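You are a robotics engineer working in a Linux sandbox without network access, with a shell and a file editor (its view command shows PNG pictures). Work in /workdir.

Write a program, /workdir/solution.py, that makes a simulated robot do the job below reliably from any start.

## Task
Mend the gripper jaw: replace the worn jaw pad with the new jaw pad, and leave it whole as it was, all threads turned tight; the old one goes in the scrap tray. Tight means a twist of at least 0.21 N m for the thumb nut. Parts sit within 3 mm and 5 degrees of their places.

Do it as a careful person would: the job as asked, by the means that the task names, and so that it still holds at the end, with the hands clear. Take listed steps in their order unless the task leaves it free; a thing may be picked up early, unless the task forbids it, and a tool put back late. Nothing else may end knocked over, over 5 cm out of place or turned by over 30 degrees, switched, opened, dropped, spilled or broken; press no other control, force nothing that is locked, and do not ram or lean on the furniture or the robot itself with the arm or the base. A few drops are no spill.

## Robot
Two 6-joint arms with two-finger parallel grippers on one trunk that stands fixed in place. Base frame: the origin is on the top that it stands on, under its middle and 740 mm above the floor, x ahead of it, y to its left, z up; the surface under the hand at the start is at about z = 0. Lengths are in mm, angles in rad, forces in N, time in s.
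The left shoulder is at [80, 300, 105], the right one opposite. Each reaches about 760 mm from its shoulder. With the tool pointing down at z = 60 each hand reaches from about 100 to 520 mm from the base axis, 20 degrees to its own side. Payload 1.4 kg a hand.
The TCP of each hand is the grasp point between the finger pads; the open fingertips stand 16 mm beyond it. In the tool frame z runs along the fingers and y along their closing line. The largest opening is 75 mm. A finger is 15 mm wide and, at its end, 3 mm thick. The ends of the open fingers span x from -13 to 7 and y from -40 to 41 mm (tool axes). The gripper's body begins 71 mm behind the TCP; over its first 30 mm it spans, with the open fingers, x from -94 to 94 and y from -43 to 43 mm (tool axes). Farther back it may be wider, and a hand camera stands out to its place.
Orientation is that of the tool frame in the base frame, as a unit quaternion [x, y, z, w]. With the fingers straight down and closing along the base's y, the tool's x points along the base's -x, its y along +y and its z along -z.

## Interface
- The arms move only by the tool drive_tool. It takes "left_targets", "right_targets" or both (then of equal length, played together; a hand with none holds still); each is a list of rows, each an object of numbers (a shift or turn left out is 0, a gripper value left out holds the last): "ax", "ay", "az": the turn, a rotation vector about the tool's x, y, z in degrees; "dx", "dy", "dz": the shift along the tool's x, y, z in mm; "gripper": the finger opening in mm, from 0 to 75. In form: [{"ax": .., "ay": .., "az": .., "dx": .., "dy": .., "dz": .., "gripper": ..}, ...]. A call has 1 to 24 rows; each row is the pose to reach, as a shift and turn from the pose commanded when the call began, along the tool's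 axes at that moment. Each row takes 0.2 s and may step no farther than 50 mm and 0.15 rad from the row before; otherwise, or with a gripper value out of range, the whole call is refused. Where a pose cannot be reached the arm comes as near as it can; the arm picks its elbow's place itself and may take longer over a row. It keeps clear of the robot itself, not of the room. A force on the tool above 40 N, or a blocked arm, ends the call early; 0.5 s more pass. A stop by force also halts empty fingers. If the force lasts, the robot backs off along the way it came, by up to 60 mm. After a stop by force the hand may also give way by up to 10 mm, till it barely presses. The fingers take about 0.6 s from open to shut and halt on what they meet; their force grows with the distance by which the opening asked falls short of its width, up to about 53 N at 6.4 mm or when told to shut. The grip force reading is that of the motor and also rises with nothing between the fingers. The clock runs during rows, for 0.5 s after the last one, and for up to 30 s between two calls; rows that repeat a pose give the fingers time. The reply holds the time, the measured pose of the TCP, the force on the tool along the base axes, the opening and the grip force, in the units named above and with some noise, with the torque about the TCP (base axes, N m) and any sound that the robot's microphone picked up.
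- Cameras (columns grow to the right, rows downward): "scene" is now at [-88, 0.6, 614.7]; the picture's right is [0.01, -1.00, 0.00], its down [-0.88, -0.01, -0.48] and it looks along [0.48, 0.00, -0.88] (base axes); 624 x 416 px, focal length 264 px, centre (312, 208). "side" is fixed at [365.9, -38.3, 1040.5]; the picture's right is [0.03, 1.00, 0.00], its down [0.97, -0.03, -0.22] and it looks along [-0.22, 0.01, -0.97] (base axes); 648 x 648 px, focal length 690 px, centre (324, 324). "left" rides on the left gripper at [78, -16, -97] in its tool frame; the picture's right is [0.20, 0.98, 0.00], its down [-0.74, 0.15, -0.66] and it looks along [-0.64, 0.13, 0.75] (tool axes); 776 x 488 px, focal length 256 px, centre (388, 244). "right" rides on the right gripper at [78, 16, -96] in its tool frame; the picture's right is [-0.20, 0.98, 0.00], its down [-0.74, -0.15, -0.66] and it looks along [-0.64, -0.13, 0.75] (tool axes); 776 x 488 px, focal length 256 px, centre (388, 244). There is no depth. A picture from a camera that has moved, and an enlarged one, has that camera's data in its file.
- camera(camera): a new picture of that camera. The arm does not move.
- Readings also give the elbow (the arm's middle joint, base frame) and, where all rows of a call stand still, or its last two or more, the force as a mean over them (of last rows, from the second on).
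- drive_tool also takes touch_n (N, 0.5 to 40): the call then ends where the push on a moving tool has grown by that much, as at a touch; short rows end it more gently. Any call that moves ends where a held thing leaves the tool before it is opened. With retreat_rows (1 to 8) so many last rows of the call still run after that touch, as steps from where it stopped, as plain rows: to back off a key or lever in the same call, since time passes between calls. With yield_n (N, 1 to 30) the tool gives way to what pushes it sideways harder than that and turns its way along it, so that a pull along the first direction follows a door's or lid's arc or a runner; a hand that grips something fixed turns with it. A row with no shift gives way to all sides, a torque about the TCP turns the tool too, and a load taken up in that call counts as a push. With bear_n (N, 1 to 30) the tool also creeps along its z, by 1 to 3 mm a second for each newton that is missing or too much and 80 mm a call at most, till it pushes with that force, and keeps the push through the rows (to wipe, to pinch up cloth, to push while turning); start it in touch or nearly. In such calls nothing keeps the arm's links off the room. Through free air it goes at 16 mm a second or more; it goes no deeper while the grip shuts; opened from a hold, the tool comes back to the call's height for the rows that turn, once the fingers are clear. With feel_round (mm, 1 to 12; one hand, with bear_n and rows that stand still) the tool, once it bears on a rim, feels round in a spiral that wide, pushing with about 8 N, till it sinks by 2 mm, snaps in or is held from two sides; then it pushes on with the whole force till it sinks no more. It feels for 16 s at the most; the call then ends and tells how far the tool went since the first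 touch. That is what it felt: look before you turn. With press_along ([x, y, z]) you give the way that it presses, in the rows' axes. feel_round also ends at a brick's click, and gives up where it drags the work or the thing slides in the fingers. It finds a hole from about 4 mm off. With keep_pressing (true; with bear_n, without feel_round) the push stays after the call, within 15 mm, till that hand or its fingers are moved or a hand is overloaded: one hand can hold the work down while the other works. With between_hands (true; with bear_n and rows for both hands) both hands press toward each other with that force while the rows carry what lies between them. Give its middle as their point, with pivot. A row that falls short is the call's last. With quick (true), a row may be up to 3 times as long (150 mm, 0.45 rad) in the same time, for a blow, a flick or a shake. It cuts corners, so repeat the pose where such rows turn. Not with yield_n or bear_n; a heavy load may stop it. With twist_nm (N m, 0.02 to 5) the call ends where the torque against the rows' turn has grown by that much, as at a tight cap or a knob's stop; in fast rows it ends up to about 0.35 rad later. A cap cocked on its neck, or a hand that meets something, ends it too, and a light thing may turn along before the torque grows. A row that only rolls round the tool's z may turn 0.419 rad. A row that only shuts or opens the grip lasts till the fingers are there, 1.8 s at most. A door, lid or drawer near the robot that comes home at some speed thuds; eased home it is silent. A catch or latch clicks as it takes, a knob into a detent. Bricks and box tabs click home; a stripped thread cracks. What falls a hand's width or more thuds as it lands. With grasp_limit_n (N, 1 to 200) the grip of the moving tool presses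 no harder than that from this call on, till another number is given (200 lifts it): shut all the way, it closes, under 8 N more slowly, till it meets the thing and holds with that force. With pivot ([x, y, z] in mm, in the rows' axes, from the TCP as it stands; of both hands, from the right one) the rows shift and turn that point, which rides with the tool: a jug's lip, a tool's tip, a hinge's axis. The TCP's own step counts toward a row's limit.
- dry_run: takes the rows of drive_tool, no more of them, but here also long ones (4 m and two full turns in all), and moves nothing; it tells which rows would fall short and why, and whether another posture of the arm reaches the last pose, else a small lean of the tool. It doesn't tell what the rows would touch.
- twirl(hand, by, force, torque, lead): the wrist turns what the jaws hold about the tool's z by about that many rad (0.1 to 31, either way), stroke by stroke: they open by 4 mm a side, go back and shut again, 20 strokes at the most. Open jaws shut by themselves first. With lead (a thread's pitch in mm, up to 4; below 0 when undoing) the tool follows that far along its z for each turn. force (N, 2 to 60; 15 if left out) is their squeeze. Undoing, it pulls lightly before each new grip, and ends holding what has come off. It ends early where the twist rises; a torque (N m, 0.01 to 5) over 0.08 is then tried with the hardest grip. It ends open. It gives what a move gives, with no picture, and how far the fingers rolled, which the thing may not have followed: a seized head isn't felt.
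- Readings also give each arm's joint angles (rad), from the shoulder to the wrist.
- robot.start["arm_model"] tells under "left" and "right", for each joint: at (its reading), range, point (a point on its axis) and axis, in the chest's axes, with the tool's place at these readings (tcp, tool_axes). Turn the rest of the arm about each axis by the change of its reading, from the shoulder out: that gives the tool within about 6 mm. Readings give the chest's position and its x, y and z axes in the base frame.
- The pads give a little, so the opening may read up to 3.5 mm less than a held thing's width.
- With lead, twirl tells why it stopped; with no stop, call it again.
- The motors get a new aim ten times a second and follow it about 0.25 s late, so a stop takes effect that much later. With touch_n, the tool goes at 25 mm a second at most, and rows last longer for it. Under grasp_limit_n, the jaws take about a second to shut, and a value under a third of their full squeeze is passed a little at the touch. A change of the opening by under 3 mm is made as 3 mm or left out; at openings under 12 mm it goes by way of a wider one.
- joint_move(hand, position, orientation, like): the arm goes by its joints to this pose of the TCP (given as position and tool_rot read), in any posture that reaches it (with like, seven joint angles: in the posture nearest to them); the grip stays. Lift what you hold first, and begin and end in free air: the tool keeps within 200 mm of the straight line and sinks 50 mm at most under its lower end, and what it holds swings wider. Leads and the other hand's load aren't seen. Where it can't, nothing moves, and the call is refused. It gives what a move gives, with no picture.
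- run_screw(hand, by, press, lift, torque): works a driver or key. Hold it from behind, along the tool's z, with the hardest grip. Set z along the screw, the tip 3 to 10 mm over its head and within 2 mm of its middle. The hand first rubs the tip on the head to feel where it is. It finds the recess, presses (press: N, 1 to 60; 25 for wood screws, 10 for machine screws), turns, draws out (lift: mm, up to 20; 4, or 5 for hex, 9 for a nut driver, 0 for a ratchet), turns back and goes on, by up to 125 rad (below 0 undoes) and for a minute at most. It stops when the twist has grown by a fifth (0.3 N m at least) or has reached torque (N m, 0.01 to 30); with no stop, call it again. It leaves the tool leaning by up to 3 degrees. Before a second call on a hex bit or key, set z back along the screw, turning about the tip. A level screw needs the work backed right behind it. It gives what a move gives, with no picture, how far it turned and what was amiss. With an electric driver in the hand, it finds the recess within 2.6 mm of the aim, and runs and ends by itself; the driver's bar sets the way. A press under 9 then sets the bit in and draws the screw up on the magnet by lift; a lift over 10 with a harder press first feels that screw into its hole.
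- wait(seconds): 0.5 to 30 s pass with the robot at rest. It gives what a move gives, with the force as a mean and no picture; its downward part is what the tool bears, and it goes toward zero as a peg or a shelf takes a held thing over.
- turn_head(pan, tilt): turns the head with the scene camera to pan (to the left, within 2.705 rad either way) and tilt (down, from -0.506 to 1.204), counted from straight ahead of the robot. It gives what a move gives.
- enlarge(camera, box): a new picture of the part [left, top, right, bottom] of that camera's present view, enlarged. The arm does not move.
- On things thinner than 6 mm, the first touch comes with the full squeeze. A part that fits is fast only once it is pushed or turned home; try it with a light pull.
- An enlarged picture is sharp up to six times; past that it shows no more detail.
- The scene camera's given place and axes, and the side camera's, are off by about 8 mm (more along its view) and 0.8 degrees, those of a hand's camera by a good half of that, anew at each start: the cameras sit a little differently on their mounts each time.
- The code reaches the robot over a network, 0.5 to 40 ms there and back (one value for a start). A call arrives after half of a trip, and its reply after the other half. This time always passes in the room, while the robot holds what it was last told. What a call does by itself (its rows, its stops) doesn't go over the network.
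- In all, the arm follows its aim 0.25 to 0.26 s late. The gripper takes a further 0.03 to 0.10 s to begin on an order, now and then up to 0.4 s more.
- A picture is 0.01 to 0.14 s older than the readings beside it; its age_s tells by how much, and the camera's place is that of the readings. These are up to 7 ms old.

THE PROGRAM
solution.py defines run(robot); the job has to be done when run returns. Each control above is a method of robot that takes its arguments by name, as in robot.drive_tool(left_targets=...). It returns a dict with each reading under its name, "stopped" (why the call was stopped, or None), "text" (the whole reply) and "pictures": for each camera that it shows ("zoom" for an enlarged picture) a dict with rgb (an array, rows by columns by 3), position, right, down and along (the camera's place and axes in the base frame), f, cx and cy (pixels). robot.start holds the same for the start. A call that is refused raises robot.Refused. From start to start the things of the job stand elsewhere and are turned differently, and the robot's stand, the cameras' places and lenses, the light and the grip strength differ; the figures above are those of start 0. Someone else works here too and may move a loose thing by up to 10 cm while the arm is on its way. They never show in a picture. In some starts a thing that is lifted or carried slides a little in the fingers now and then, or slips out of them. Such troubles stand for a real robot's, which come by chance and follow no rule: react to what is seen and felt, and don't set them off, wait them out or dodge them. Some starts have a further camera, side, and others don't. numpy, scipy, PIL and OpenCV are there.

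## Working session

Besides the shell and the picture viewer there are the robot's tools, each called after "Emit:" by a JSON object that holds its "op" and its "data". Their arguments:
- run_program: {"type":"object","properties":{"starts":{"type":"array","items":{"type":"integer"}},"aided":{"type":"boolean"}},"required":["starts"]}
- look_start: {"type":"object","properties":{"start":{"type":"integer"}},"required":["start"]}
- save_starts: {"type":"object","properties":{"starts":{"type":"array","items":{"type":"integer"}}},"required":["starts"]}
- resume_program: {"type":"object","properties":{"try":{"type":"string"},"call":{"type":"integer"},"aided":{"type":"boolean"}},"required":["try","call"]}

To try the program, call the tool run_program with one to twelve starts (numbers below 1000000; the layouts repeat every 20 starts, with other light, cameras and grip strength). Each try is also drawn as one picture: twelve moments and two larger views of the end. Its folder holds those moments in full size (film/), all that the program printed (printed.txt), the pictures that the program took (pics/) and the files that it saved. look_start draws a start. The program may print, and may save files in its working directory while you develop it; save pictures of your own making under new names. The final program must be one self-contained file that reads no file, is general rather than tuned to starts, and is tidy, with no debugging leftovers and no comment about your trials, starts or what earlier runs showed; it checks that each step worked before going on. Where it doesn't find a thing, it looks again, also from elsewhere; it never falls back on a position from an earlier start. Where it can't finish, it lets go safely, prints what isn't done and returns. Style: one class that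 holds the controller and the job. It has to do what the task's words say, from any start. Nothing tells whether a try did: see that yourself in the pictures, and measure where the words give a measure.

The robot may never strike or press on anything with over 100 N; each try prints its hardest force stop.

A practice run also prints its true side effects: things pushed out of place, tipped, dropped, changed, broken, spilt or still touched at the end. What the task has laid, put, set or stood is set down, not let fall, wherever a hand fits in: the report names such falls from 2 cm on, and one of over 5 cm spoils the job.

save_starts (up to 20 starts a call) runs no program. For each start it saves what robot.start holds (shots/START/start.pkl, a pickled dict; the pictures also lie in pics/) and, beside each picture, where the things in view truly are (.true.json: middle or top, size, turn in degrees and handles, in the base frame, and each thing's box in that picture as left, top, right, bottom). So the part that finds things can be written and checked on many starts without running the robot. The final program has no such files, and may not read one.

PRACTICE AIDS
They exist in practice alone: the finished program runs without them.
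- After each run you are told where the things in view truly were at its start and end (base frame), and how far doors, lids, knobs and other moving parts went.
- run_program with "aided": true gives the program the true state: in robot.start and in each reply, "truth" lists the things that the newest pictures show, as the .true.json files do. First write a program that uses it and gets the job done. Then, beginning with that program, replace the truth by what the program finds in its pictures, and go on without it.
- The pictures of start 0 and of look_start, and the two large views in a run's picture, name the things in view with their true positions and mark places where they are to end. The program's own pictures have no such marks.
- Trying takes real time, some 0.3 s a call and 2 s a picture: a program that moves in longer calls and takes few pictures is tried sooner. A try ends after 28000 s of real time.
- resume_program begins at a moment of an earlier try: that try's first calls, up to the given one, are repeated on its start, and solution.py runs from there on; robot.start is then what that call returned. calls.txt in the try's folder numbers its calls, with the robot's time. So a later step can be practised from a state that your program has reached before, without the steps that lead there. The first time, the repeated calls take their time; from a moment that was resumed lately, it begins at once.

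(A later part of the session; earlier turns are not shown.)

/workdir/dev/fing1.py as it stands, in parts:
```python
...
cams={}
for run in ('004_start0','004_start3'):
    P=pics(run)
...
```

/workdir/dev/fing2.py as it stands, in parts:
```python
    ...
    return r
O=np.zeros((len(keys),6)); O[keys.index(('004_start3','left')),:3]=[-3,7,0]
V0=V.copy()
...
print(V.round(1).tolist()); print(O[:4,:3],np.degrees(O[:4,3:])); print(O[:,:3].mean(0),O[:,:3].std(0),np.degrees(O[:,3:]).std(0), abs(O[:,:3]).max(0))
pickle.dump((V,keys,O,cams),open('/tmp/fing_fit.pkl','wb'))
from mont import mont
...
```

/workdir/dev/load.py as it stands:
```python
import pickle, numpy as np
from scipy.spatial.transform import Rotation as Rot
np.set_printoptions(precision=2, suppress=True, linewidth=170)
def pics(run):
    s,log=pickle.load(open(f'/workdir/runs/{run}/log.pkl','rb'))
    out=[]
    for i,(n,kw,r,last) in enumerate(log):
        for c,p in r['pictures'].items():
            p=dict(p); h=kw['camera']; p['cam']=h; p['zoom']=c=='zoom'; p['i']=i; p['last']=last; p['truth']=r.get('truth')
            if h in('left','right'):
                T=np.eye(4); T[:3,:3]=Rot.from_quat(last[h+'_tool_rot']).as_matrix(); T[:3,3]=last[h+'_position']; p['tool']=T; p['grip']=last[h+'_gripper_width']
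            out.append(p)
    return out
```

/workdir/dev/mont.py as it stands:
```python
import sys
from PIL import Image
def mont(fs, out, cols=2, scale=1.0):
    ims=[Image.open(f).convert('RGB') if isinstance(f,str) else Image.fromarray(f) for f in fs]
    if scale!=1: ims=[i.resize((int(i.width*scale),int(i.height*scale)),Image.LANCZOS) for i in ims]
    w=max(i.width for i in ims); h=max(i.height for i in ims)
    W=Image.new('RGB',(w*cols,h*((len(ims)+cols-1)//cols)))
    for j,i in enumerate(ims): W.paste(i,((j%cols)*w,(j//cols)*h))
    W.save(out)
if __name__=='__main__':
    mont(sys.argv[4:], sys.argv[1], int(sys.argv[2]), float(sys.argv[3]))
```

View /tmp/a.png

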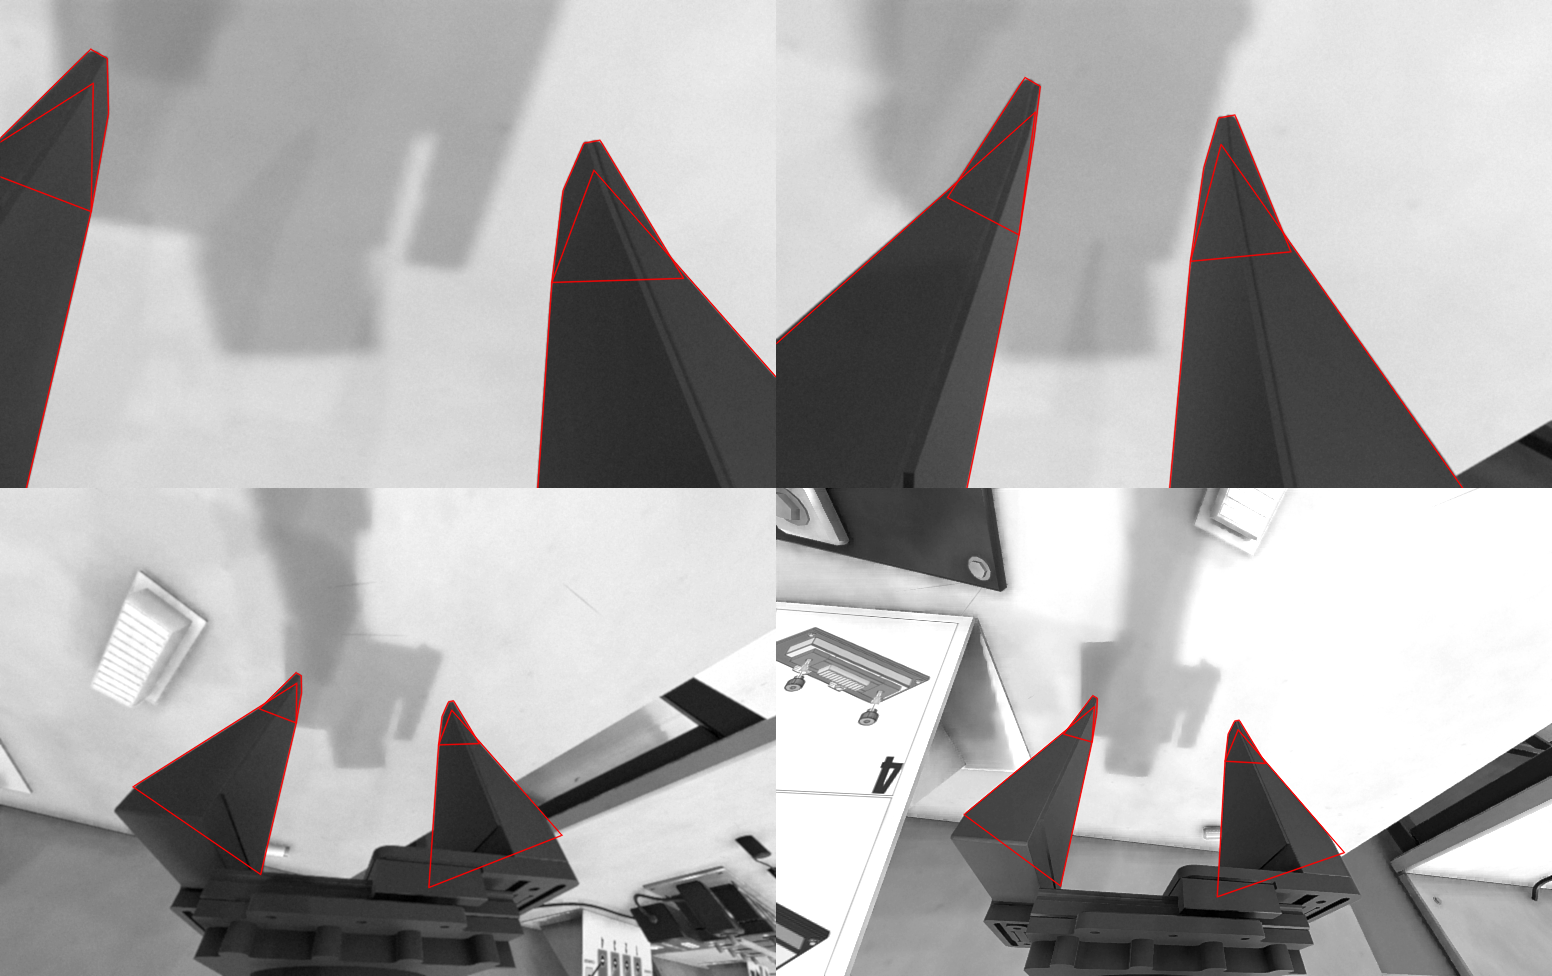

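```bash
cd /workdir/dev; cat > vis.py <<'E'
import cv2
import numpy as np
from scipy.spatial import ConvexHull
from scipy.spatial.transform import Rotation

# Rough colours of the materials; only the contrast between two of them is used.
PAINTS = dict(table=(175, 150, 110), blue=(28, 72, 115), steel=(150, 140, 125), black=(52, 50, 48),
              brass=(135, 100, 20), orange=(185, 80, 25), brown=(105, 66, 42), red=(150, 25, 20),
              finger=(42, 40, 38))
PAINT = {name: i for i, name in enumerate(PAINTS)}
OPPONENT = np.array([[1 / 3, 1 / 3, 1 / 3], [1.6, -1.6, 0], [0.8, 0.8, -1.6]], np.float32)
SHADES = np.log(np.array(list(PAINTS.values())) + 12.0) @ OPPONENT.T


def pose(position=(0, 0, 0), turn=(0, 0, 0)):
    """A 4 x 4 pose from a position and a rotation vector or matrix."""
    out = np.eye(4)
    turn = np.asarray(turn, float)
    out[:3, :3] = turn if turn.ndim == 2 else Rotation.from_rotvec(turn).as_matrix()
    out[:3, 3] = position
    return out


def inverse(a):
    return pose(-a[:3, :3].T @ a[:3, 3], a[:3, :3].T)


def carry(a, points):
    return np.asarray(points, float) @ a[:3, :3].T + a[:3, 3]


def rotvec(a):
    return Rotation.from_matrix(a[:3, :3]).as_rotvec()


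def solid(points, paint, traced=True):
    """A convex solid; one that is not traced only hides what lies behind it."""
    points = np.asarray(points, float)
    hull = ConvexHull(points)
    edges = [(*sorted(set(hull.simplices[i]) & set(hull.simplices[j])), i, j)
             for i, near in enumerate(hull.neighbors) for j in near
             if i < j and hull.equations[i, :3] @ hull.equations[j, :3] < 1 - 1e-9]
    edges = np.array(edges)
    middle = (points.min(0) + points.max(0)) / 2
    return dict(points=points, planes=np.unique(hull.equations.round(7), axis=0), ends=edges[:, :2],
                faces=hull.equations[edges[:, 2:]], paint=PAINT[paint], traced=traced,
                middle=middle, radius=np.linalg.norm(points - middle, axis=1).max())


def block(x, y, z, paint, bevel=0.0, traced=True):
    """A box between the given limits, with its edges bevelled."""
    corners = np.array([(a, b, c) for a in x for b in y for c in z], float)
    if bevel:
        inward = np.sign(corners.mean(0) - corners) * bevel
        corners = np.vstack([corners + inward * keep for keep in 1 - np.eye(3)])
    return solid(corners, paint, traced)


def drum(x, y, radius, z, paint, traced=True):
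    angles = np.arange(28) * 2 * np.pi / 28
    return solid([(x + radius * np.cos(a), y + radius * np.sin(a), h) for a in angles for h in z],
                 paint, traced)


def finger_shapes(opening):
    tip = np.array([[5.4, 0, 16], [-4.5, 0, 16], [6.3, 2.5, 16.2]])
    knee = np.array([[-15.2, -0.1, 4.5], [6.3, 8, -14.8], [6, -0.2, 7.7]])
    root = np.array([[-62.6, 2.8, -49.7], [7.6, 24.2, -55], [-1.3, 2, -55]])
    shapes = [block((-100, 12), (-75, 75), (-110, -54), 'finger', traced=False)]
    for side in (1, -1):
        for points in (np.vstack([tip, knee]), np.vstack([knee, root])):
            shapes.append(solid((points + [0, opening / 2, 0]) * [1, side, 1], 'finger'))
    shapes += [block((-66, -25), (side * opening / 2 - 28, side * opening / 2 + 28), (-60, -47), 'finger',
                     traced=False) for side in (1, -1)]
    return shapes


def project(picture, points):
    return points[..., :2] / points[..., 2:] * picture['f'] + [picture['cx'], picture['cy']]


def rays(picture, pixels):
    flat = (np.asarray(pixels, float) - [picture['cx'], picture['cy']]) / picture['f']
    return np.concatenate([flat, np.ones(flat.shape[:-1] + (1,))], axis=-1)


def cast(bodies, directions):
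    """Depth, paint and body number of what each ray from the camera meets first."""
    depth = np.full(len(directions), np.inf)
    paint = np.zeros(len(directions), int)
    owner = np.full(len(directions), -1)
    for number, (shapes, at) in enumerate(bodies):
        eye = inverse(at)[:3, 3]
        along = directions @ at[:3, :3]
        unit = along / np.linalg.norm(along, axis=1, keepdims=True)
        for shape in shapes:
            to = shape['middle'] - eye
            near = np.flatnonzero(to @ to - (unit @ to) ** 2 < shape['radius'] ** 2)
            if not len(near):
                continue
            slope = along[near] @ shape['planes'][:, :3].T
            slope[slope == 0] = 1e-12
            reach = -(shape['planes'][:, :3] @ eye + shape['planes'][:, 3]) / slope
            enter = np.where(slope < 0, reach, -np.inf).max(1)
            leave = np.where(slope > 0, reach, np.inf).min(1)
            hit = (enter < leave) & (enter > 0) & (enter < depth[near])
            depth[near[hit]], paint[near[hit]], owner[near[hit]] = enter[hit], shape['paint'], number
    return depth, paint, owner


def outline(picture, bodies, moving, spacing=6.0):
    """Points on the visible outlines of the moving bodies, with their outward normals in the
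    picture and the colour contrast that is to be expected across them."""
    found = []
    for number in moving:
        shapes, at = bodies[number]
        eye = np.append(inverse(at)[:3, 3], 1)
        for index, shape in enumerate(shapes):
            front = shape['faces'] @ eye > 0
            ends = shape['ends'][front[:, 0] != front[:, 1]]
            if not shape['traced'] or not len(ends):
                continue
            corners = carry(at, shape['points'])
            a, b = corners[ends[:, 0]], corners[ends[:, 1]]
            length = np.linalg.norm(b - a, axis=1)
            count = np.clip(length * picture['f'] / np.maximum((a + b)[:, 2] / 2, 60) / spacing, 0.5, 150)
            count = np.ceil(count).astype(int)
            edge = np.repeat(np.arange(len(ends)), count)
            share = (np.arange(len(edge)) - np.repeat(np.cumsum(count) - count, count) + 0.5) / count[edge]
            points = a[edge] + (b - a)[edge] * share[:, None]
            across = np.cross(a, b)[edge]
            across *= -np.sign(across @ corners.mean(0))[:, None]
            tag = np.tile([number, shape['paint'], index], (len(edge), 1))
            found.append(np.column_stack([points, across[:, :2], tag, ends[edge], share]))
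    found = np.vstack(found) if found else np.zeros((0, 11))
    found = found[found[:, 2] > 25]
    pixels = project(picture, found[:, :3])
    height, width = picture['rgb'].shape[:2]
    inside = ((pixels > 4) & (pixels < [width - 4, height - 4])).all(1)
    found, pixels = found[inside], pixels[inside]
    normals = found[:, 3:5] / np.linalg.norm(found[:, 3:5], axis=1, keepdims=True)
    depth, paint, owner = (x.reshape(4, -1) for x in cast(bodies, rays(
        picture, np.vstack([pixels + k * normals for k in (-0.05, 0.05, -2.5, 2.5)]))))
    seen = ((depth[0] > found[:, 2] - 3) & (depth[1] > found[:, 2] - 0.5) & (paint[0] == found[:, 6])
            & (paint[0] != paint[1]) & (paint[2] == paint[0]) & (paint[3] == paint[1]))
    contrast = SHADES[paint[1]] - SHADES[paint[0]]
    seen &= np.linalg.norm(contrast, axis=1) > 0.4
    return found[seen, :3], normals[seen], contrast[seen], found[seen, 5:]


def profiles(picture, pixels, normals, contrast, stride, half):
    """How well each place along each normal matches its expected edge, and the edge strength."""
    blurred = picture.setdefault('blurred', {})
    if stride not in blurred:
        blurred[stride] = cv2.GaussianBlur(picture['rgb'].astype(np.float32), (0, 0), 0.65 * stride)
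    steps = np.arange(-half - 2, half + 3) * stride
    lines = pixels[:, None] + steps[None, :, None] * normals[:, None] - 0.5
    sideways = (normals[:, ::-1] * [1, -1])[:, None] * 1.3 * stride
    colour = sum(cv2.remap(blurred[stride], (lines + k * sideways).astype(np.float32), None, cv2.INTER_LINEAR,
                           borderMode=cv2.BORDER_REPLICATE) for k in (-1, 0, 1)) / 3
    shade = np.log(colour + 12) @ OPPONENT.T
    jump = shade[:, 4:] - shade[:, :-4]
    size = np.linalg.norm(contrast, axis=1)[:, None]
    along = np.einsum('nsc,nc->ns', jump, contrast) / size
    agreement = np.clip(along / (np.linalg.norm(jump, axis=2) + 0.03), 0, 1)
    match = np.clip(along / (0.6 * size), 0, 1) * agreement ** 2
    strength = np.linalg.norm(colour[:, 3:-1] - colour[:, 1:-3], axis=2)
    return match, strength


def fit(pictures, bodies, moving, frame, sigma, debug=None):
    """Moves some bodies as one until their outlines lie on the pictures' edges.

    bodies are (shapes, pose in the camera's frame). The motion is sought along and about the axes of
    frame, with the given standard deviations. Returns the motion, the share of the outline that was
    found in the pictures, and the motion's standard deviations."""
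    sigma = np.asarray(sigma, float)
    random = np.random.default_rng(0)
    state, spread = np.zeros(6), sigma.copy()
    share, doubt = 0.0, sigma
    for stage in ('search', 'search', 'refine', 'refine', 'refine'):
        origin = frame @ pose(state[:3])
        motion = frame @ pose(state[:3], state[3:]) @ inverse(frame)
        moved = [(s, motion @ at if i in moving else at) for i, (s, at) in enumerate(bodies)]
        rows = []
        for picture in pictures:
            points, normals, contrast, tags = outline(picture, moved, moving, 8 if stage == 'search' else 5)
            if len(points) < 4:
                continue
            pixels = project(picture, points)
            pull = np.column_stack([normals, -(normals * points[:, :2]).sum(1) / points[:, 2]])
            pull *= picture['f'] / points[:, 2:]
            slope = np.hstack([pull @ frame[:3, :3], np.cross(points - origin[:3, 3], pull) @ frame[:3, :3]])
            if stage == 'search':
                span = 3 * np.percentile(np.linalg.norm(slope * spread, axis=1), 80)
                stride, half = int(np.clip(np.ceil(span / 40), 1, 8)), 40
            else:
                stride, half = 1, 6
            match, strength = profiles(picture, pixels, normals, contrast, stride, half)
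            rows.append((slope / stride, match, strength, points, normals, tags))
        if not rows:
            return np.eye(4), 0.0, sigma
        slope, match, strength = (np.vstack([r[k] for r in rows]) for k in range(3))
        index = np.arange(len(slope))
        if stage == 'search':
            pick = index[::1 + len(index) // 350]
            slope, match = slope[pick], np.ascontiguousarray(match[pick], np.float32)
            mean, scatter = np.zeros(6), np.diag(spread ** 2) * 1.5
            for blur in (4, 3, 2.2, 1.6, 1.2, 1, 0.8):
                wide = cv2.GaussianBlur(cv2.dilate(match, np.ones((1, 2 * int(blur / 2) + 1))), (21, 1), blur)
                wide[:, [0, -1]] = 0
                tries = random.multivariate_normal(mean, scatter, 1200, method='cholesky')
                places = np.clip(tries @ slope.T + 40.5, 0, 80).astype(int)
                score = wide[np.arange(len(pick)), places].mean(1)
                score -= 0.002 * (((state + tries) / sigma) ** 2).sum(1)
                best = tries[np.argsort(score)[-40:]]
                mean, scatter = best.mean(0), 1.6 * np.cov(best.T) + np.diag(spread ** 2) * 1e-4
            state, spread = state + mean, spread * 0.35
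            continue
        peak = (strength[:, 1:-1] >= strength[:, :-2]) & (strength[:, 1:-1] > strength[:, 2:])
        worth = peak * match[:, 1:-1] * np.sqrt(strength[:, 1:-1]) * np.exp(-np.arange(-5, 6) ** 2 / 40)
        at = worth.argmax(1) + 1
        before, top, after = (strength[index, at + k] for k in (-1, 0, 1))
        offset = at - 6 + np.clip(0.5 * (before - after) / np.minimum(before - 2 * top + after, -1e-6), -1, 1)
        trust = np.where((worth.max(1) > 0) & (match[index, at] > 0.15), np.minimum(2 * match[index, at], 1), 0)
        step = np.zeros(6)
        for scale in (3, 2, 1.5, 1, 1):
            weight = trust / (1 + ((offset - slope @ step) / scale) ** 2) / 9
            normal = slope.T @ (slope * weight[:, None]) + np.diag(sigma ** -2)
            step = np.linalg.solve(normal, slope.T @ (weight * offset) - state / sigma ** 2)
        state = state + step
        share = np.mean((trust > 0) & (np.abs(offset - slope @ step) < 2))
        doubt = np.sqrt(np.diag(np.linalg.inv(normal)))
        if debug is not None:
            debug.update(rows=rows, offset=offset, rest=offset - slope @ step, trust=trust, slope=slope, moved=moved, weight=weight)
    return frame @ pose(state[:3], state[3:]) @ inverse(frame), share, doubt
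E
cat > model.py <<'E'
from vis import *
D=dict(px0=-45,px1=85,py=150,pz=8,pb=1,bx=30,by=125,bb=1,fx=26,fy=110,nr=14,nh=12,sr=8,wx=16.5,wy=50,tx=15,ty=48,tz=26,tb=1,
       cx0=30,cx1=75,cy=45,cw=15,cz=28,cb=2,bz=33)
def fixture(D):
    g=type('o',(),D)
    s=[block((g.px0,g.px1),(-g.py,g.py),(0,g.pz),'blue',g.pb), block((-g.bx,g.bx),(-g.by,g.by),(g.pz-3,g.bz),'steel',g.bb)]
    for k in(1,-1):
        s.append(block((g.cx0,g.cx1),(k*g.cy-g.cw,k*g.cy+g.cw),(g.pz-3,g.cz),'steel',g.cb))
    return s
def frame(D):
    g=type('o',(),D)
    return [block((-g.fx,g.fx),(k*g.wy,k*g.fy),(0,10),'black') for k in(1,-1)]+[block((k*g.wx,k*g.fx),(-g.wy,g.wy),(0,10),'black') for k in(1,-1)]
def nut(D):
    g=type('o',(),D)
    return [drum(0,0,g.nr,(24-g.nh,24),'brass'),drum(0,0,g.sr,(0,24-g.nh),'brass')]
def pad(D,paint):
    g=type('o',(),D)
    return [block((-22,22),(-56,56),(0,4),paint),block((-g.tx,g.tx),(-g.ty,g.ty),(1,g.tz),paint,g.tb)]
def campose(p): return pose(p['position'],np.array([p['right'],p['down'],p['along']]).T)
def ortho(T): return pose(T[:3,3],rotvec(T))
def draw(p,bodies,moving,col=(0,255,0)):
    im=p['rgb'].copy(); X,n,c,t=outline(p,bodies,moving,4)
    for u in project(p,X): cv2.circle(im,tuple(((u-.5)*16).astype(int)),10,col,-1,cv2.LINE_AA,4)
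    return im
E
cat > t1.py <<'E'
from load import *
from model import *
from mont import mont
import time
V,keys,O,cams=pickle.load(open('/tmp/fing_fit.pkl','rb'))
out=[];ims=[]
for run in('004_start0','004_start3'):
    P=pics(run)
    for j in range(16,len(P)-1,2):
        p,z=P[j],P[j+1]; h=p['cam']; c,R=cams[(run,h)]; o=O[keys.index((run,h))]
        mount=ortho(pose(c+o[:3],(Rot.from_rotvec(o[3:]).as_matrix()@R).T))
        tool=p['tool']; W=inverse(tool@mount); F=W@pose((250,-30,0))
        bodies=[(fixture(D),F),(frame(D),F@pose((0,0,33))),(nut(D),F@pose((0,90,43))),(nut(D),F@pose((0,-90,43))),(pad(D,'brown'),F@pose((0,0,29))),(finger_shapes(p['grip']),inverse(mount))]
        G=W@pose(tool[:3,3]); t=time.time()
        M,sh,db=fit([p],bodies,range(5),G,[6,6,6,.05,.05,.05])
        bodies=[(s,M@a if i<5 else a) for i,(s,a) in enumerate(bodies)]
        M2,sh2,db=fit([p,z],bodies,range(5),G,[1.5,1.5,1.5,.01,.01,.01])
        bodies=[(s,M2@a if i<5 else a) for i,(s,a) in enumerate(bodies)]
        true=inverse(M2@M@W)@inverse(mount)
        print(run,h,j,tool[:3,3],'yaw %4.0f'%np.degrees(np.arctan2(tool[1,0],tool[0,0])),'dp',true[:3,3]-tool[:3,3],'dw',np.degrees(rotvec(true@inverse(tool))),'dw_tool',np.degrees(rotvec(inverse(tool)@true)),'%.2f %.2f %.1fs'%(sh,sh2,time.time()-t))
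        out.append((run,j,bodies[0][1],inverse(mount),true))
        if len(ims)<4 and j in(18,24): ims+= [draw(p,bodies,range(6)),draw(z,bodies,range(6))]
pickle.dump(out,open('/tmp/poses.pkl','wb'))
mont(ims,'/tmp/a.png')
E
python3 t1.py
```

```text
004_start0 left 16 [252.6  59.4 158.4] yaw   90 dp [-3.8  -0.38 -0.49] dw [-0.86  1.08  2.33] dw_tool [ 1.08 -0.87 -2.33] 0.93 0.94 0.3s
004_start0 left 18 [248.9  58.   99.4] yaw   90 dp [-3.68  0.64 -0.8 ] dw [-0.51  1.3   2.31] dw_tool [ 1.32 -0.53 -2.3 ] 0.95 0.91 0.3s
004_start0 left 20 [247.9  63.1 100.9] yaw  119 dp [-4.07 -1.01  0.11] dw [-0.95  1.45  1.88] dw_tool [ 1.73 -0.11 -1.88] 0.90 0.88 0.3s
004_start0 left 22 [251.4  59.4 100.2] yaw  150 dp [-3.26 -2.17  0.57] dw [-0.96  1.34  1.84] dw_tool [ 1.49  0.69 -1.85] 0.92 0.87 0.4s
004_start0 left 24 [250.9  59.5  99.7] yaw  180 dp [-2.84 -2.27  0.92] dw [-0.86  1.23  1.99] dw_tool [ 0.87  1.23 -1.99] 0.94 0.81 0.3s
004_start0 left 26 [248.   59.6 100. ] yaw -150 dp [-0.84 -0.99  2.27] dw [-1.69  1.5   1.99] dw_tool [ 0.71  2.14 -1.99] 0.90 0.86 0.3s
004_start0 left 28 [253.9  61.4 101.8] yaw  151 dp [-3.37 -1.69  0.58] dw [-0.75  1.34  2.09] dw_tool [ 1.29  0.8  -2.11] 0.90 0.86 0.4s
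004_start0 left 30 [247.9  59.5  97.1] yaw   90 dp [-3.22  0.81 -1.14] dw [-0.64  1.35  2.33] dw_tool [ 1.37 -0.65 -2.31] 0.93 0.91 0.3s
004_start0 left 32 [251.   61.2 100.3] yaw   60 dp [-3.81  0.94 -1.49] dw [-0.91  0.88  2.31] dw_tool [ 0.31 -1.23 -2.31] 0.95 0.92 0.3s
004_start0 left 34 [249.7 -30.7 102.3] yaw   90 dp [-2.1   0.59 -3.36] dw [-0.73  1.27  2.09] dw_tool [ 1.23 -0.73 -2.12] 0.91 0.87 0.3s
004_start0 left 36 [200.2 -29.8  99.8] yaw  130 dp [-2.7  -0.02 -2.24] dw [-0.4   1.35  2.14] dw_tool [ 1.32  0.57 -2.12] 0.90 0.89 0.3s
004_start0 left 38 [149.6 -29.3  98.5] yaw  180 dp [-2.22 -0.82 -1.88] dw [-0.19  1.34  2.26] dw_tool [ 0.2   1.34 -2.26] 0.87 0.91 0.2s
004_start0 left 40 [213.4 -88.4 101.5] yaw  122 dp [-2.57 -1.34 -3.29] dw [0.06 1.49 2.35] dw_tool [ 1.19  0.83 -2.37] 0.89 0.87 0.2s
004_start0 right 42 [ 247.7 -124.8  161.3] yaw  -90 dp [-0.75  4.64  2.79] dw [-1.19 -3.26 -1.89] dw_tool [3.27 1.14 1.91] 0.89 0.85 0.2s
004_start0 right 44 [ 251.2 -116.3   99.6] yaw  -90 dp [0.11 2.58 2.5 ] dw [-1.12 -2.88 -2.01] dw_tool [2.88 1.13 1.99] 0.90 0.87 0.2s
004_start0 right 46 [ 248.8 -119.8   99. ] yaw -119 dp [-0.06  3.55  2.04] dw [-0.9  -2.39 -1.8 ] dw_tool [ 2.53 -0.37  1.8 ] 0.90 0.88 0.2s
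004_start0 right 48 [ 251.3 -118.6   99.7] yaw -150 dp [0.77 3.62 1.32] dw [-1.63 -2.16 -1.87] dw_tool [ 2.49 -1.05  1.86] 0.93 0.87 0.2s
004_start0 right 50 [ 251.  -120.1  101.6] yaw -180 dp [1.06 3.59 0.36] dw [-1.56 -2.28 -1.7 ] dw_tool [ 1.56 -2.28  1.71] 0.88 0.79 0.2s
004_start0 right 52 [ 247.5 -120.5  100.1] yaw  150 dp [2.63 2.29 0.33] dw [-1.12 -2.16 -1.5 ] dw_tool [-0.12 -2.41  1.52] 0.90 0.81 0.2s
004_start0 right 54 [ 251.2 -121.7  100.7] yaw -151 dp [1.03 3.88 1.06] dw [-1.74 -2.22 -2.1 ] dw_tool [ 2.6  -1.1   2.09] 0.93 0.87 0.2s
004_start0 right 56 [ 250.6 -119.    98.9] yaw  -90 dp [0.67 2.62 2.43] dw [-1.2  -3.02 -2.18] dw_tool [3.01 1.2  2.2 ] 0.88 0.86 0.2s
004_start0 right 58 [ 249.9 -119.4  100.1] yaw  -60 dp [-0.2   2.35  2.83] dw [-1.28 -3.47 -1.92] dw_tool [2.36 2.86 1.9 ] 0.92 0.87 0.2s
004_start0 right 60 [250.5 -31.5 100.7] yaw  -90 dp [0.16 4.85 0.05] dw [-0.57 -3.19 -2.05] dw_tool [3.2  0.61 2.03] 0.89 0.80 0.2s
004_start0 right 62 [198.7 -29.3  99.9] yaw -130 dp [-0.48  4.98 -1.28] dw [-0.81 -2.91 -1.81] dw_tool [ 2.72 -1.25  1.85] 0.84 0.88 0.2s
004_start0 right 64 [151.3 -31.2  99.1] yaw -180 dp [ 1.68  4.67 -2.67] dw [-0.74 -3.04 -2.  ] dw_tool [ 0.75 -3.04  2.01] 0.88 0.89 0.2s
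004_start0 right 66 [204.2  18.3 104.1] yaw -130 dp [-0.18  5.11 -2.64] dw [-0.76 -2.93 -2.05] dw_tool [ 2.75 -1.3   2.03] 0.84 0.89 0.2s
004_start3 left 16 [251.2  59.5 160.6] yaw   91 dp [-4.33  1.73  0.39] dw [ 0.66 -0.55  4.21] dw_tool [-0.58  0.63 -4.21] 0.94 0.93 0.2s
004_start3 left 18 [247.7  61.   98.8] yaw   90 dp [-2.98  3.21  0.29] dw [ 0.71 -0.34  4.47] dw_tool [-0.29  0.68 -4.48] 0.94 0.92 0.2s
004_start3 left 20 [249.   59.5 100.3] yaw  119 dp [-3.33  0.57  0.44] dw [0.31 0.05 4.16] dw_tool [-0.13  0.31 -4.16] 0.89 0.87 0.2s
004_start3 left 22 [250.4  58.7  99.1] yaw  150 dp [-0.99 -1.2  -0.15] dw [ 0.37 -0.16  4.27] dw_tool [-0.39  0.07 -4.27] 0.91 0.88 0.2s
004_start3 left 24 [250.5  60.8  99.6] yaw -180 dp [-0.3  -0.86  0.05] dw [ 0.46 -0.08  4.03] dw_tool [-0.45 -0.09 -4.03] 0.92 0.86 0.2s
004_start3 left 26 [250.8  59.3 100.6] yaw -150 dp [ 1.54 -0.34  0.12] dw [-0.11 -0.14  3.83] dw_tool [ 0.18 -0.07 -3.83] 0.87 0.80 0.2s
004_start3 left 28 [250.9  61.3 100.6] yaw  150 dp [-1.86 -0.79  0.07] dw [ 0.52 -0.04  4.42] dw_tool [-0.5   0.22 -4.41] 0.90 0.89 0.2s
004_start3 left 30 [249.5  59.8  99.3] yaw   90 dp [-2.58  2.71 -0.19] dw [ 0.68 -0.58  4.55] dw_tool [-0.54  0.65 -4.56] 0.94 0.90 0.2s
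004_start3 left 32 [250.5  60.5  99.7] yaw   60 dp [-2.92  4.18 -0.42] dw [ 0.67 -0.74  4.37] dw_tool [-0.29  0.97 -4.37] 0.95 0.92 0.2s
004_start3 left 34 [249.1 -30.2 102.5] yaw   90 dp [-1.74  1.82 -1.94] dw [ 0.2  -0.58  4.41] dw_tool [-0.63  0.22 -4.4 ] 0.87 0.81 0.2s
004_start3 left 36 [200.3 -30.3  98. ] yaw  130 dp [-1.95  0.59 -2.1 ] dw [ 0.64 -0.36  4.45] dw_tool [-0.62  0.28 -4.45] 0.89 0.89 0.2s
004_start3 left 38 [149.4 -30.6 100.3] yaw -180 dp [ 0.31 -0.57 -2.41] dw [ 1.06 -0.42  4.52] dw_tool [-1.05 -0.43 -4.52] 0.87 0.85 0.2s
004_start3 left 40 [212.5 -87.6 102.3] yaw  121 dp [-1.71 -0.25 -2.47] dw [ 0.72 -0.24  4.71] dw_tool [-0.66  0.49 -4.71] 0.88 0.84 0.2s
004_start3 right 42 [ 249.2 -120.8  159.4] yaw  -90 dp [-4.79  5.87  1.84] dw [ 1.26 -1.77 -2.16] dw_tool [ 1.75 -1.3   2.16] 0.87 0.88 0.2s
004_start3 right 44 [ 251.6 -116.   103.7] yaw  -90 dp [-4.29  5.09  1.05] dw [ 1.13 -1.41 -2.16] dw_tool [ 1.42 -1.12  2.16] 0.89 0.88 0.2s
004_start3 right 46 [ 248.  -122.3   97.3] yaw -119 dp [-4.15  5.99  1.71] dw [ 1.52 -1.5  -1.69] dw_tool [ 0.54 -2.06  1.69] 0.87 0.87 0.2s
004_start3 right 48 [ 250.8 -119.    98.9] yaw -150 dp [-3.46  6.43  1.2 ] dw [ 1.11 -1.66 -1.71] dw_tool [-0.14 -1.99  1.72] 0.92 0.83 0.2s
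004_start3 right 50 [ 250.4 -120.5  100.8] yaw  180 dp [-2.21  5.88  1.26] dw [ 0.94 -1.68 -1.66] dw_tool [-0.94 -1.68  1.65] 0.91 0.86 0.2s
004_start3 right 52 [ 249.9 -117.6   99.7] yaw  150 dp [-1.05  5.08  2.56] dw [ 1.49 -1.26 -1.58] dw_tool [-1.91 -0.36  1.59] 0.91 0.84 0.2s
004_start3 right 54 [ 249.4 -123.4  100.5] yaw -151 dp [-2.17  5.73  1.4 ] dw [ 1.07 -1.67 -2.16] dw_tool [-0.11 -1.98  2.16] 0.92 0.82 0.2s
004_start3 right 56 [ 251.5 -118.5   98.8] yaw  -90 dp [-4.14  5.31  1.39] dw [ 1.28 -1.63 -2.24] dw_tool [ 1.63 -1.28  2.24] 0.90 0.87 0.2s
004_start3 right 58 [ 251.8 -119.7  101. ] yaw  -60 dp [-5.96  5.31  1.61] dw [ 1.32 -2.09 -1.9 ] dw_tool [ 2.48 -0.1   1.9 ] 0.90 0.86 0.2s
004_start3 right 60 [247.4 -30.1  99.6] yaw  -89 dp [-5.38  6.85 -0.06] dw [ 1.4  -1.47 -2.11] dw_tool [ 1.5  -1.38  2.1 ] 0.91 0.85 0.2s
004_start3 right 62 [199.8 -29.2  99. ] yaw -130 dp [-5.46  7.22 -0.13] dw [ 1.44 -1.14 -1.88] dw_tool [-0.08 -1.82  1.89] 0.84 0.87 0.2s
004_start3 right 64 [150.4 -32.  100.9] yaw -180 dp [-5.    7.43  0.24] dw [ 1.48 -1.09 -2.02] dw_tool [-1.47 -1.1   2.02] 0.88 0.89 0.2s
004_start3 right 66 [212.8  25.5 101.4] yaw -125 dp [-6.3   7.94 -1.2 ] dw [ 1.3  -1.03 -2.  ] dw_tool [ 0.13 -1.66  2.  ] 0.82 0.86 0.2s
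```

View /tmp/a.png

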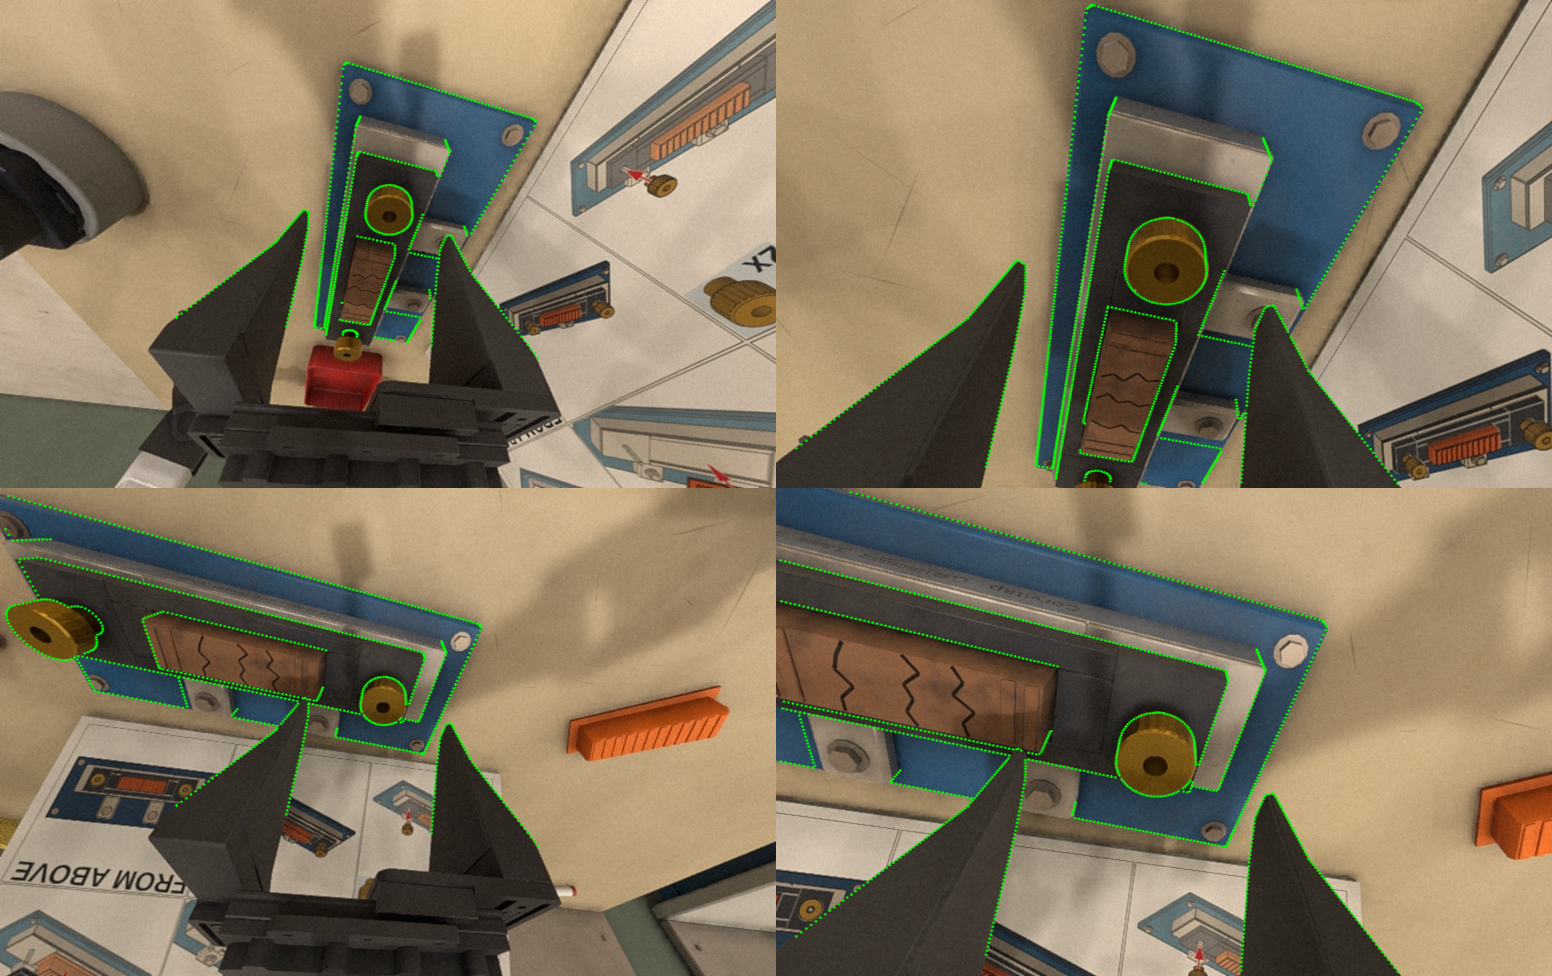

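```bash
cd /workdir/dev; cat > bundle.py <<'E'
from load import *
from model import *
def bundle(items, build, D, free, iters=4):
    """items: list of (pictures, [poses per body], groups) ; build(D,item)-> list of shapes per body"""
    D=dict(D)
    for it in range(iters):
        H=np.zeros((len(free),)*2); b=np.zeros(len(free)); shs=[]; rms=[]
        for item in items:
            shapes=build(D,item); pert=[]
            for k in free:
                E=dict(D); E[k]+=1e-3; pert.append(build(E,item))
            for moving,sig in item['groups']:
                bodies=list(zip(shapes,item['poses'])); dbg={}
                M,sh,db=fit(item['pics'],bodies,moving,item['poses'][moving[0]],sig,dbg)
                for i in moving: item['poses'][i]=M@item['poses'][i]
                if sh<.4: continue
                shs.append(sh); Js=[]
                for p,(slope,_,_,X,n,tags) in zip(item['pics'],dbg['rows']):
                    pull=np.column_stack([n,-(n*X[:,:2]).sum(1)/X[:,2]])*p['f']/X[:,2:]
                    J=np.zeros((len(X),len(free)))
                    for key in set(map(tuple,tags[:,[0,2]].astype(int))):
                        m=(tags[:,0]==key[0])&(tags[:,2]==key[1]); a,bb,t=tags[m,3].astype(int),tags[m,4].astype(int),tags[m,5:6]
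                        for k in range(len(free)):
                            dv=(pert[k][key[0]][key[1]]['points']-shapes[key[0]][key[1]]['points'])/1e-3
                            J[m,k]=(((dv[a]*(1-t)+dv[bb]*t)@item['poses'][key[0]][:3,:3].T)*pull[m]).sum(1)
                    Js.append(J)
                J=np.vstack(Js); S=dbg['slope']; w=dbg['weight']; r=dbg['rest']
                A=S.T@(S*w[:,None])+np.diag(np.array(sig,float)**-2); B=S.T@(J*w[:,None])
                H+=J.T@(J*w[:,None])-B.T@np.linalg.solve(A,B); b+=J.T@(w*r); rms.append(np.median(abs(r)))
        d=np.linalg.solve(H+np.eye(len(free))*.3,b)
        for k,x in zip(free,d): D[k]+=x
        print(it,'share %.3f med %.3f'%(np.mean(shs),np.mean(rms)),{k:round(float(D[k]),2) for k in free})
    print(dict(zip(free,np.sqrt(np.diag(np.linalg.inv(H+np.eye(len(free))*.3))).round(2).tolist())))
    return D
if __name__=='__main__':
    import model
    def fixture(D):
        g=type('o',(),D)
        s=[block((g.px0,g.px1),(-g.py,g.py),(0,g.pz),'blue',g.pb), block((-g.bx,g.bx),(-g.by,g.by),(g.pz,g.bz),'steel',g.bb)]
        for k in(1,-1):
            s.append(block((g.cx0,g.cx1),(k*g.cy-g.cw,k*g.cy+g.cw),(g.pz,g.cz),'steel',g.cb))
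        return s
    items=[];PP={r:pics(r) for r in('004_start0','004_start3')}
    for run,j,F,hand,true in pickle.load(open('/tmp/poses.pkl','rb'))[::2]:
        P=PP[run]
        items.append(dict(pics=[P[j],P[j+1]],poses=[F,F@pose((0,0,33)),F@pose((0,90,43)),F@pose((0,-90,43)),F@pose((0,0,29)),hand],groups=[(range(5),[1,1,1,.005,.005,.005])],grip=P[j]['grip']))
    build=lambda D,it:[fixture(D),frame(D),nut(D),nut(D),pad(D,'brown'),finger_shapes(it['grip'])]
    bundle(items,build,D,'px0 px1 py pz pb bx by bb fx fy nr nh sr tx ty tz tb cx1 cy cw cz cb'.split())
E
time python3 bundle.py
```

```text
0 share 0.873 med 0.477 {'px0': -44.94, 'px1': 84.53, 'py': 149.83, 'pz': 9.7, 'pb': 1.67, 'bx': 30.15, 'by': 125.07, 'bb': 0.95, 'fx': 25.87, 'fy': 110.01, 'nr': 13.97, 'nh': 12.69, 'sr': 7.81, 'tx': 14.44, 'ty': 48.28, 'tz': 24.82, 'tb': 0.32, 'cx1': 75.31, 'cy': 45.05, 'cw': 15.45, 'cz': 24.88, 'cb': 2.4}
1 share 0.908 med 0.303 {'px0': -44.96, 'px1': 84.45, 'py': 149.85, 'pz': 10.07, 'pb': 1.85, 'bx': 30.19, 'by': 125.11, 'bb': 0.91, 'fx': 25.82, 'fy': 110.02, 'nr': 13.98, 'nh': 12.79, 'sr': 7.64, 'tx': 14.34, 'ty': 48.36, 'tz': 24.41, 'tb': 0.04, 'cx1': 75.77, 'cy': 45.12, 'cw': 15.74, 'cz': 23.34, 'cb': 2.68}
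2 share 0.916 med 0.261 {'px0': -44.88, 'px1': 84.47, 'py': 149.79, 'pz': 10.29, 'pb': 1.87, 'bx': 30.18, 'by': 125.08, 'bb': 0.85, 'fx': 25.82, 'fy': 110.01, 'nr': 13.99, 'nh': 12.88, 'sr': 7.58, 'tx': 14.32, 'ty': 48.41, 'tz': 24.22, 'tb': -0.11, 'cx1': 75.97, 'cy': 45.11, 'cw': 15.85, 'cz': 22.92, 'cb': 2.75}
3 share 0.918 med 0.254 {'px0': -44.84, 'px1': 84.48, 'py': 149.76, 'pz': 10.38, 'pb': 1.86, 'bx': 30.16, 'by': 125.07, 'bb': 0.82, 'fx': 25.82, 'fy': 110.01, 'nr': 13.98, 'nh': 12.93, 'sr': 7.56, 'tx': 13.54, 'ty': 47.73, 'tz': 23.39, 'tb': -0.84, 'cx1': 76.03, 'cy': 45.1, 'cw': 15.89, 'cz': 22.82, 'cb': 2.77}
{'px0': 0.06, 'px1': 0.13, 'py': 0.1, 'pz': 0.13, 'pb': 0.15, 'bx': 0.05, 'by': 0.08, 'bb': 0.14, 'fx': 0.03, 'fy': 0.06, 'nr': 0.04, 'nh': 0.15, 'sr': 0.14, 'tx': 0.43, 'ty': 0.42, 'tz': 0.44, 'tb': 0.43, 'cx1': 0.16, 'cy': 0.06, 'cw': 0.08, 'cz': 0.24, 'cb': 0.22}
real	0m38.454s
user	0m54.428s
sys	0m0.531s
```

```bash
cd /workdir/dev; cat > exp_base.py <<'E'
import sys; sys.path.insert(0,'/workdir/dev')
from vis import *
import pickle, time
np.set_printoptions(precision=2, suppress=True, linewidth=170)
def upright(yaw):
    c, s = np.cos(np.radians(yaw)), np.sin(np.radians(yaw))
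    return np.array([[c, s, 0], [s, -c, 0], [0, 0, -1.]])
FIXTURE=[block((-45,85),(-150,150),(0,10),'blue',1.8), block((-30,30),(-125,125),(10,33),'steel',.7)]+[block((30,76),(k*45-16,k*45+16),(10,23),'steel',2.7) for k in(1,-1)]
FRAME=[block((-26,26),(k*50,k*110),(0,10),'black') for k in(1,-1)]+[block((k*16,k*26),(-50,50),(0,10),'black') for k in(1,-1)]
NUT=[drum(0,0,14,(11,24),'brass'),drum(0,0,7.6,(0,11),'brass')]
def PAD(paint): return [block((-22,22),(-56,56),(0,4),paint),block((-14.4,14.4),(-48.4,48.4),(4,24.4),paint)]
MOUNT={'left':pose((78.2,-16.2,-95.9),rotvec(np.array([[0.2029,0.9792,0],[-0.7385,0.153,-0.6567],[-0.643,0.1334,0.7542]]).T)),
       'right':pose((78.2,16.2,-95.9),rotvec(np.array([[-0.2029,0.9792,0],[-0.7385,-0.153,-0.6567],[-0.643,-0.1334,0.7542]]).T))}
class Exp:
    def __init__(s,robot):
        s.r=robot; s.last=robot.start; s.log=[]; s.n=0
        s.mount=dict(MOUNT); s.fix={h:np.zeros(6) for h in MOUNT}; s.sig={h:np.array([6,6,6,.05,.05,.05]) for h in MOUNT}
        s.parts={}; s.held={}
    def setup(s,x,y):
        F=pose((x,y,0)); s.parts=dict(fixture=[FIXTURE,F],frame=[FRAME,F@pose((0,0,33))],nutleft=[NUT,F@pose((0,90,43))],nutright=[NUT,F@pose((0,-90,43))],old=[PAD('brown'),F@pose((0,0,29))])
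    def call(s,name,**kw):
        r=getattr(s.r,name)(**kw); s.n+=1
        if 'left_position' in r: s.last=r
        s.log.append((name,kw,dict(r),dict(s.last,pictures=None)))
        return r
    def truth(s,name):
        t=s.log[-1][2].get('truth'); t=t['things'] if isinstance(t,dict) else t
        return [(x['centre'],x['yaw'],x['tilt']) for x in t or [] if x['name']==name]
    def read(s,h): return pose(s.last[h+'_position'],Rotation.from_quat(s.last[h+'_tool_rot']).as_matrix())
    def tool(s,h):
        r=s.read(h); return pose(r[:3,3]+s.fix[h][:3],pose(turn=s.fix[h][3:])[:3,:3]@r[:3,:3])
    def rel(s,h,d,w=(0,0,0),grip=None,step=30,hold=0,**kw):
        R=s.tool(h)[:3,:3]; d=R.T@np.array(d,float); w=R.T@np.array(w,float)
        n=int(max(1,np.ceil(np.linalg.norm(d)/step),np.ceil(np.linalg.norm(w)/0.13)))
        rows=[]
        for i in list(range(1,n+1))+[n]*hold:
            row=dict(zip(('dx','dy','dz','ax','ay','az'),map(float,np.r_[d,np.degrees(w)]*i/n)))
            if grip is not None: row['gripper']=grip
            rows.append(row)
        return s.call('drive_tool',**{h+'_targets':rows},**kw)
    def err(s,h,T):
        t=s.tool(h); return T[:3,3]-t[:3,3],rotvec(T@inverse(t))
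    def go(s,h,T,tries=1,tol=.7,quiet=False,**kw):
        for i in range(tries):
            d,w=s.err(h,T)
            if i and np.linalg.norm(d)<tol and np.linalg.norm(w)<.01: break
            r=s.rel(h,d,w,**kw)
        d,w=s.err(h,T)
        if not quiet: print(s.n,'go',h,T[:3,3],'miss',-d,-np.degrees(w),'F',r[h+'_force'],r['stopped'] or '',i)
        return r
    def shot(s,h,focus=None,size=None):
        ps=[dict(s.call('camera',camera=h)['pictures'][h])]
        if focus is not None:
            X=carry(inverse(s.tool(h)@s.mount[h]),focus); u=project(ps[0],X); r=np.clip(size*ps[0]['f']/X[2],41,200)
            u=np.clip(u,[r*1.59,r],[776-r*1.59,488-r])
            ps.append(dict(s.call('enlarge',camera=h,box=[int(x) for x in np.r_[u-[r*1.59,r],u+[r*1.59,r]]])['pictures']['zoom']))
        return ps
    def bodies(s,h):
        W=inverse(s.tool(h)@s.mount[h]); names=list(s.parts)+['fingers']
        b=[(sh,W@T) for sh,T in s.parts.values()]+[(finger_shapes(s.last[h+'_gripper_width']),inverse(s.mount[h]))]
        if h in s.held: names.append('held'); b.append((s.held[h][0],inverse(s.mount[h])@s.held[h][1]))
        return names,b,W
    def calib(s,h):
        ps=s.shot(h,s.tool(h)[:3,3],50)
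        b=[(finger_shapes(s.last[h+'_gripper_width']),inverse(s.mount[h]))]
        M,sh,db=fit(ps,b,[0],np.eye(4),[5,5,5,.005,.005,.005]); s.mount[h]=inverse(M@b[0][1])
        print('calib',h,s.mount[h][:3,3]-MOUNT[h][:3,3],np.degrees(rotvec(MOUNT[h]@inverse(s.mount[h]))),'share %.2f'%sh,db[:3])
    def look(s,h,focus=None,size=45,use=None):
        ps=s.shot(h,focus,size); names,b,W=s.bodies(h)
        if h in s.held:
            M,sh,db=fit(ps,b,[len(b)-1],b[-1][1],s.held[h][2]); b[-1]=(b[-1][0],M@b[-1][1]); s.held[h][1]=s.mount[h]@b[-1][1]
            print('   held',s.held[h][1][:3,3],'axis',np.degrees(s.held[h][1][:2,2]),'share %.2f'%sh,db[:3],np.degrees(db[3:]))
        mv=[i for i,n in enumerate(names) if n in(use or s.parts)]
        M,sh,db=fit(ps,b,mv,W@pose(s.tool(h)[:3,3]),s.sig[h])
        true=inverse(M@W)@inverse(s.mount[h]); r=s.read(h); old=s.fix[h]
        s.fix[h]=np.r_[true[:3,3]-r[:3,3],rotvec(true@inverse(r))]; s.sig[h]=np.array([3,3,3,.02,.02,.02])
        print(s.n,'look',h,true[:3,3],'tilt',np.degrees(true[:2,2]),'fix',s.fix[h][:3],np.degrees(s.fix[h][3:]),'chg',(s.fix[h]-old)[:3],'share %.2f'%sh,db[:3])
        if h in s.held: T=true@s.held[h][1]; print('   held at',T[:3,3],'tilt',np.degrees(T[:2,2]))
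        return ps
    def brief(s,r,h):
        extra=[l for l in r['text'].split('\n') if not l.startswith(('left_','right_','chest','head'))]
        print(s.n,extra,'| at',s.tool(h)[:3,3],'F',r[h+'_force'],'M',r[h+'_moment'],'w',r[h+'_gripper_width'],r[h+'_finger_force'],'roll',r[h+'_joint angles'][6])
    def state(s): return dict(mount=s.mount,fix=s.fix,sig=s.sig,parts=s.parts,held=s.held)
    def save(s,tag=None):
        pickle.dump((dict(s.r.start),s.log),open('log.pkl','wb'))
        if tag: pickle.dump(s.state(),open(f'/workdir/dev/state_{tag}.pkl','wb')); print('saved',tag,'at call',s.n)
    def load(s,tag): s.__dict__.update(pickle.load(open(f'/workdir/dev/state_{tag}.pkl','rb')))
E
cat > e3.py <<'E'
def run(robot):
    s=Exp(robot); s.setup(250,-30); h='left'
    try:
        for k,y in(('left',296),('right',-296)):
            s.go(k,pose((270,y,130),upright(180))); s.calib(k)
        N=np.array([250,60,62.])
        s.go(h,pose(N+[0,0,40],upright(128)),grip=50); s.look(h,N)
        s.go(h,pose(N+[0,0,25],upright(128)),3); s.look(h,N)
        s.go(h,pose(N,upright(128)),4); s.look(h,N)
        s.go(h,pose(N,upright(128)),4); s.look(h,N)
        for i in range(3): s.brief(s.call('wait',seconds=1),h)
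        s.save('nut0')
        del s.parts['nutleft']
        for i in range(4):
            r=s.call('twirl',hand=h,by=-12.57,lead=-1.0,torque=1.0); s.brief(r,h); print(r.keys())
            s.look(h,N); print(s.truth('thumb nut'))
    finally: s.save()
E
cat exp_base.py e3.py > ../solution.py
```

```text
(no output)
```

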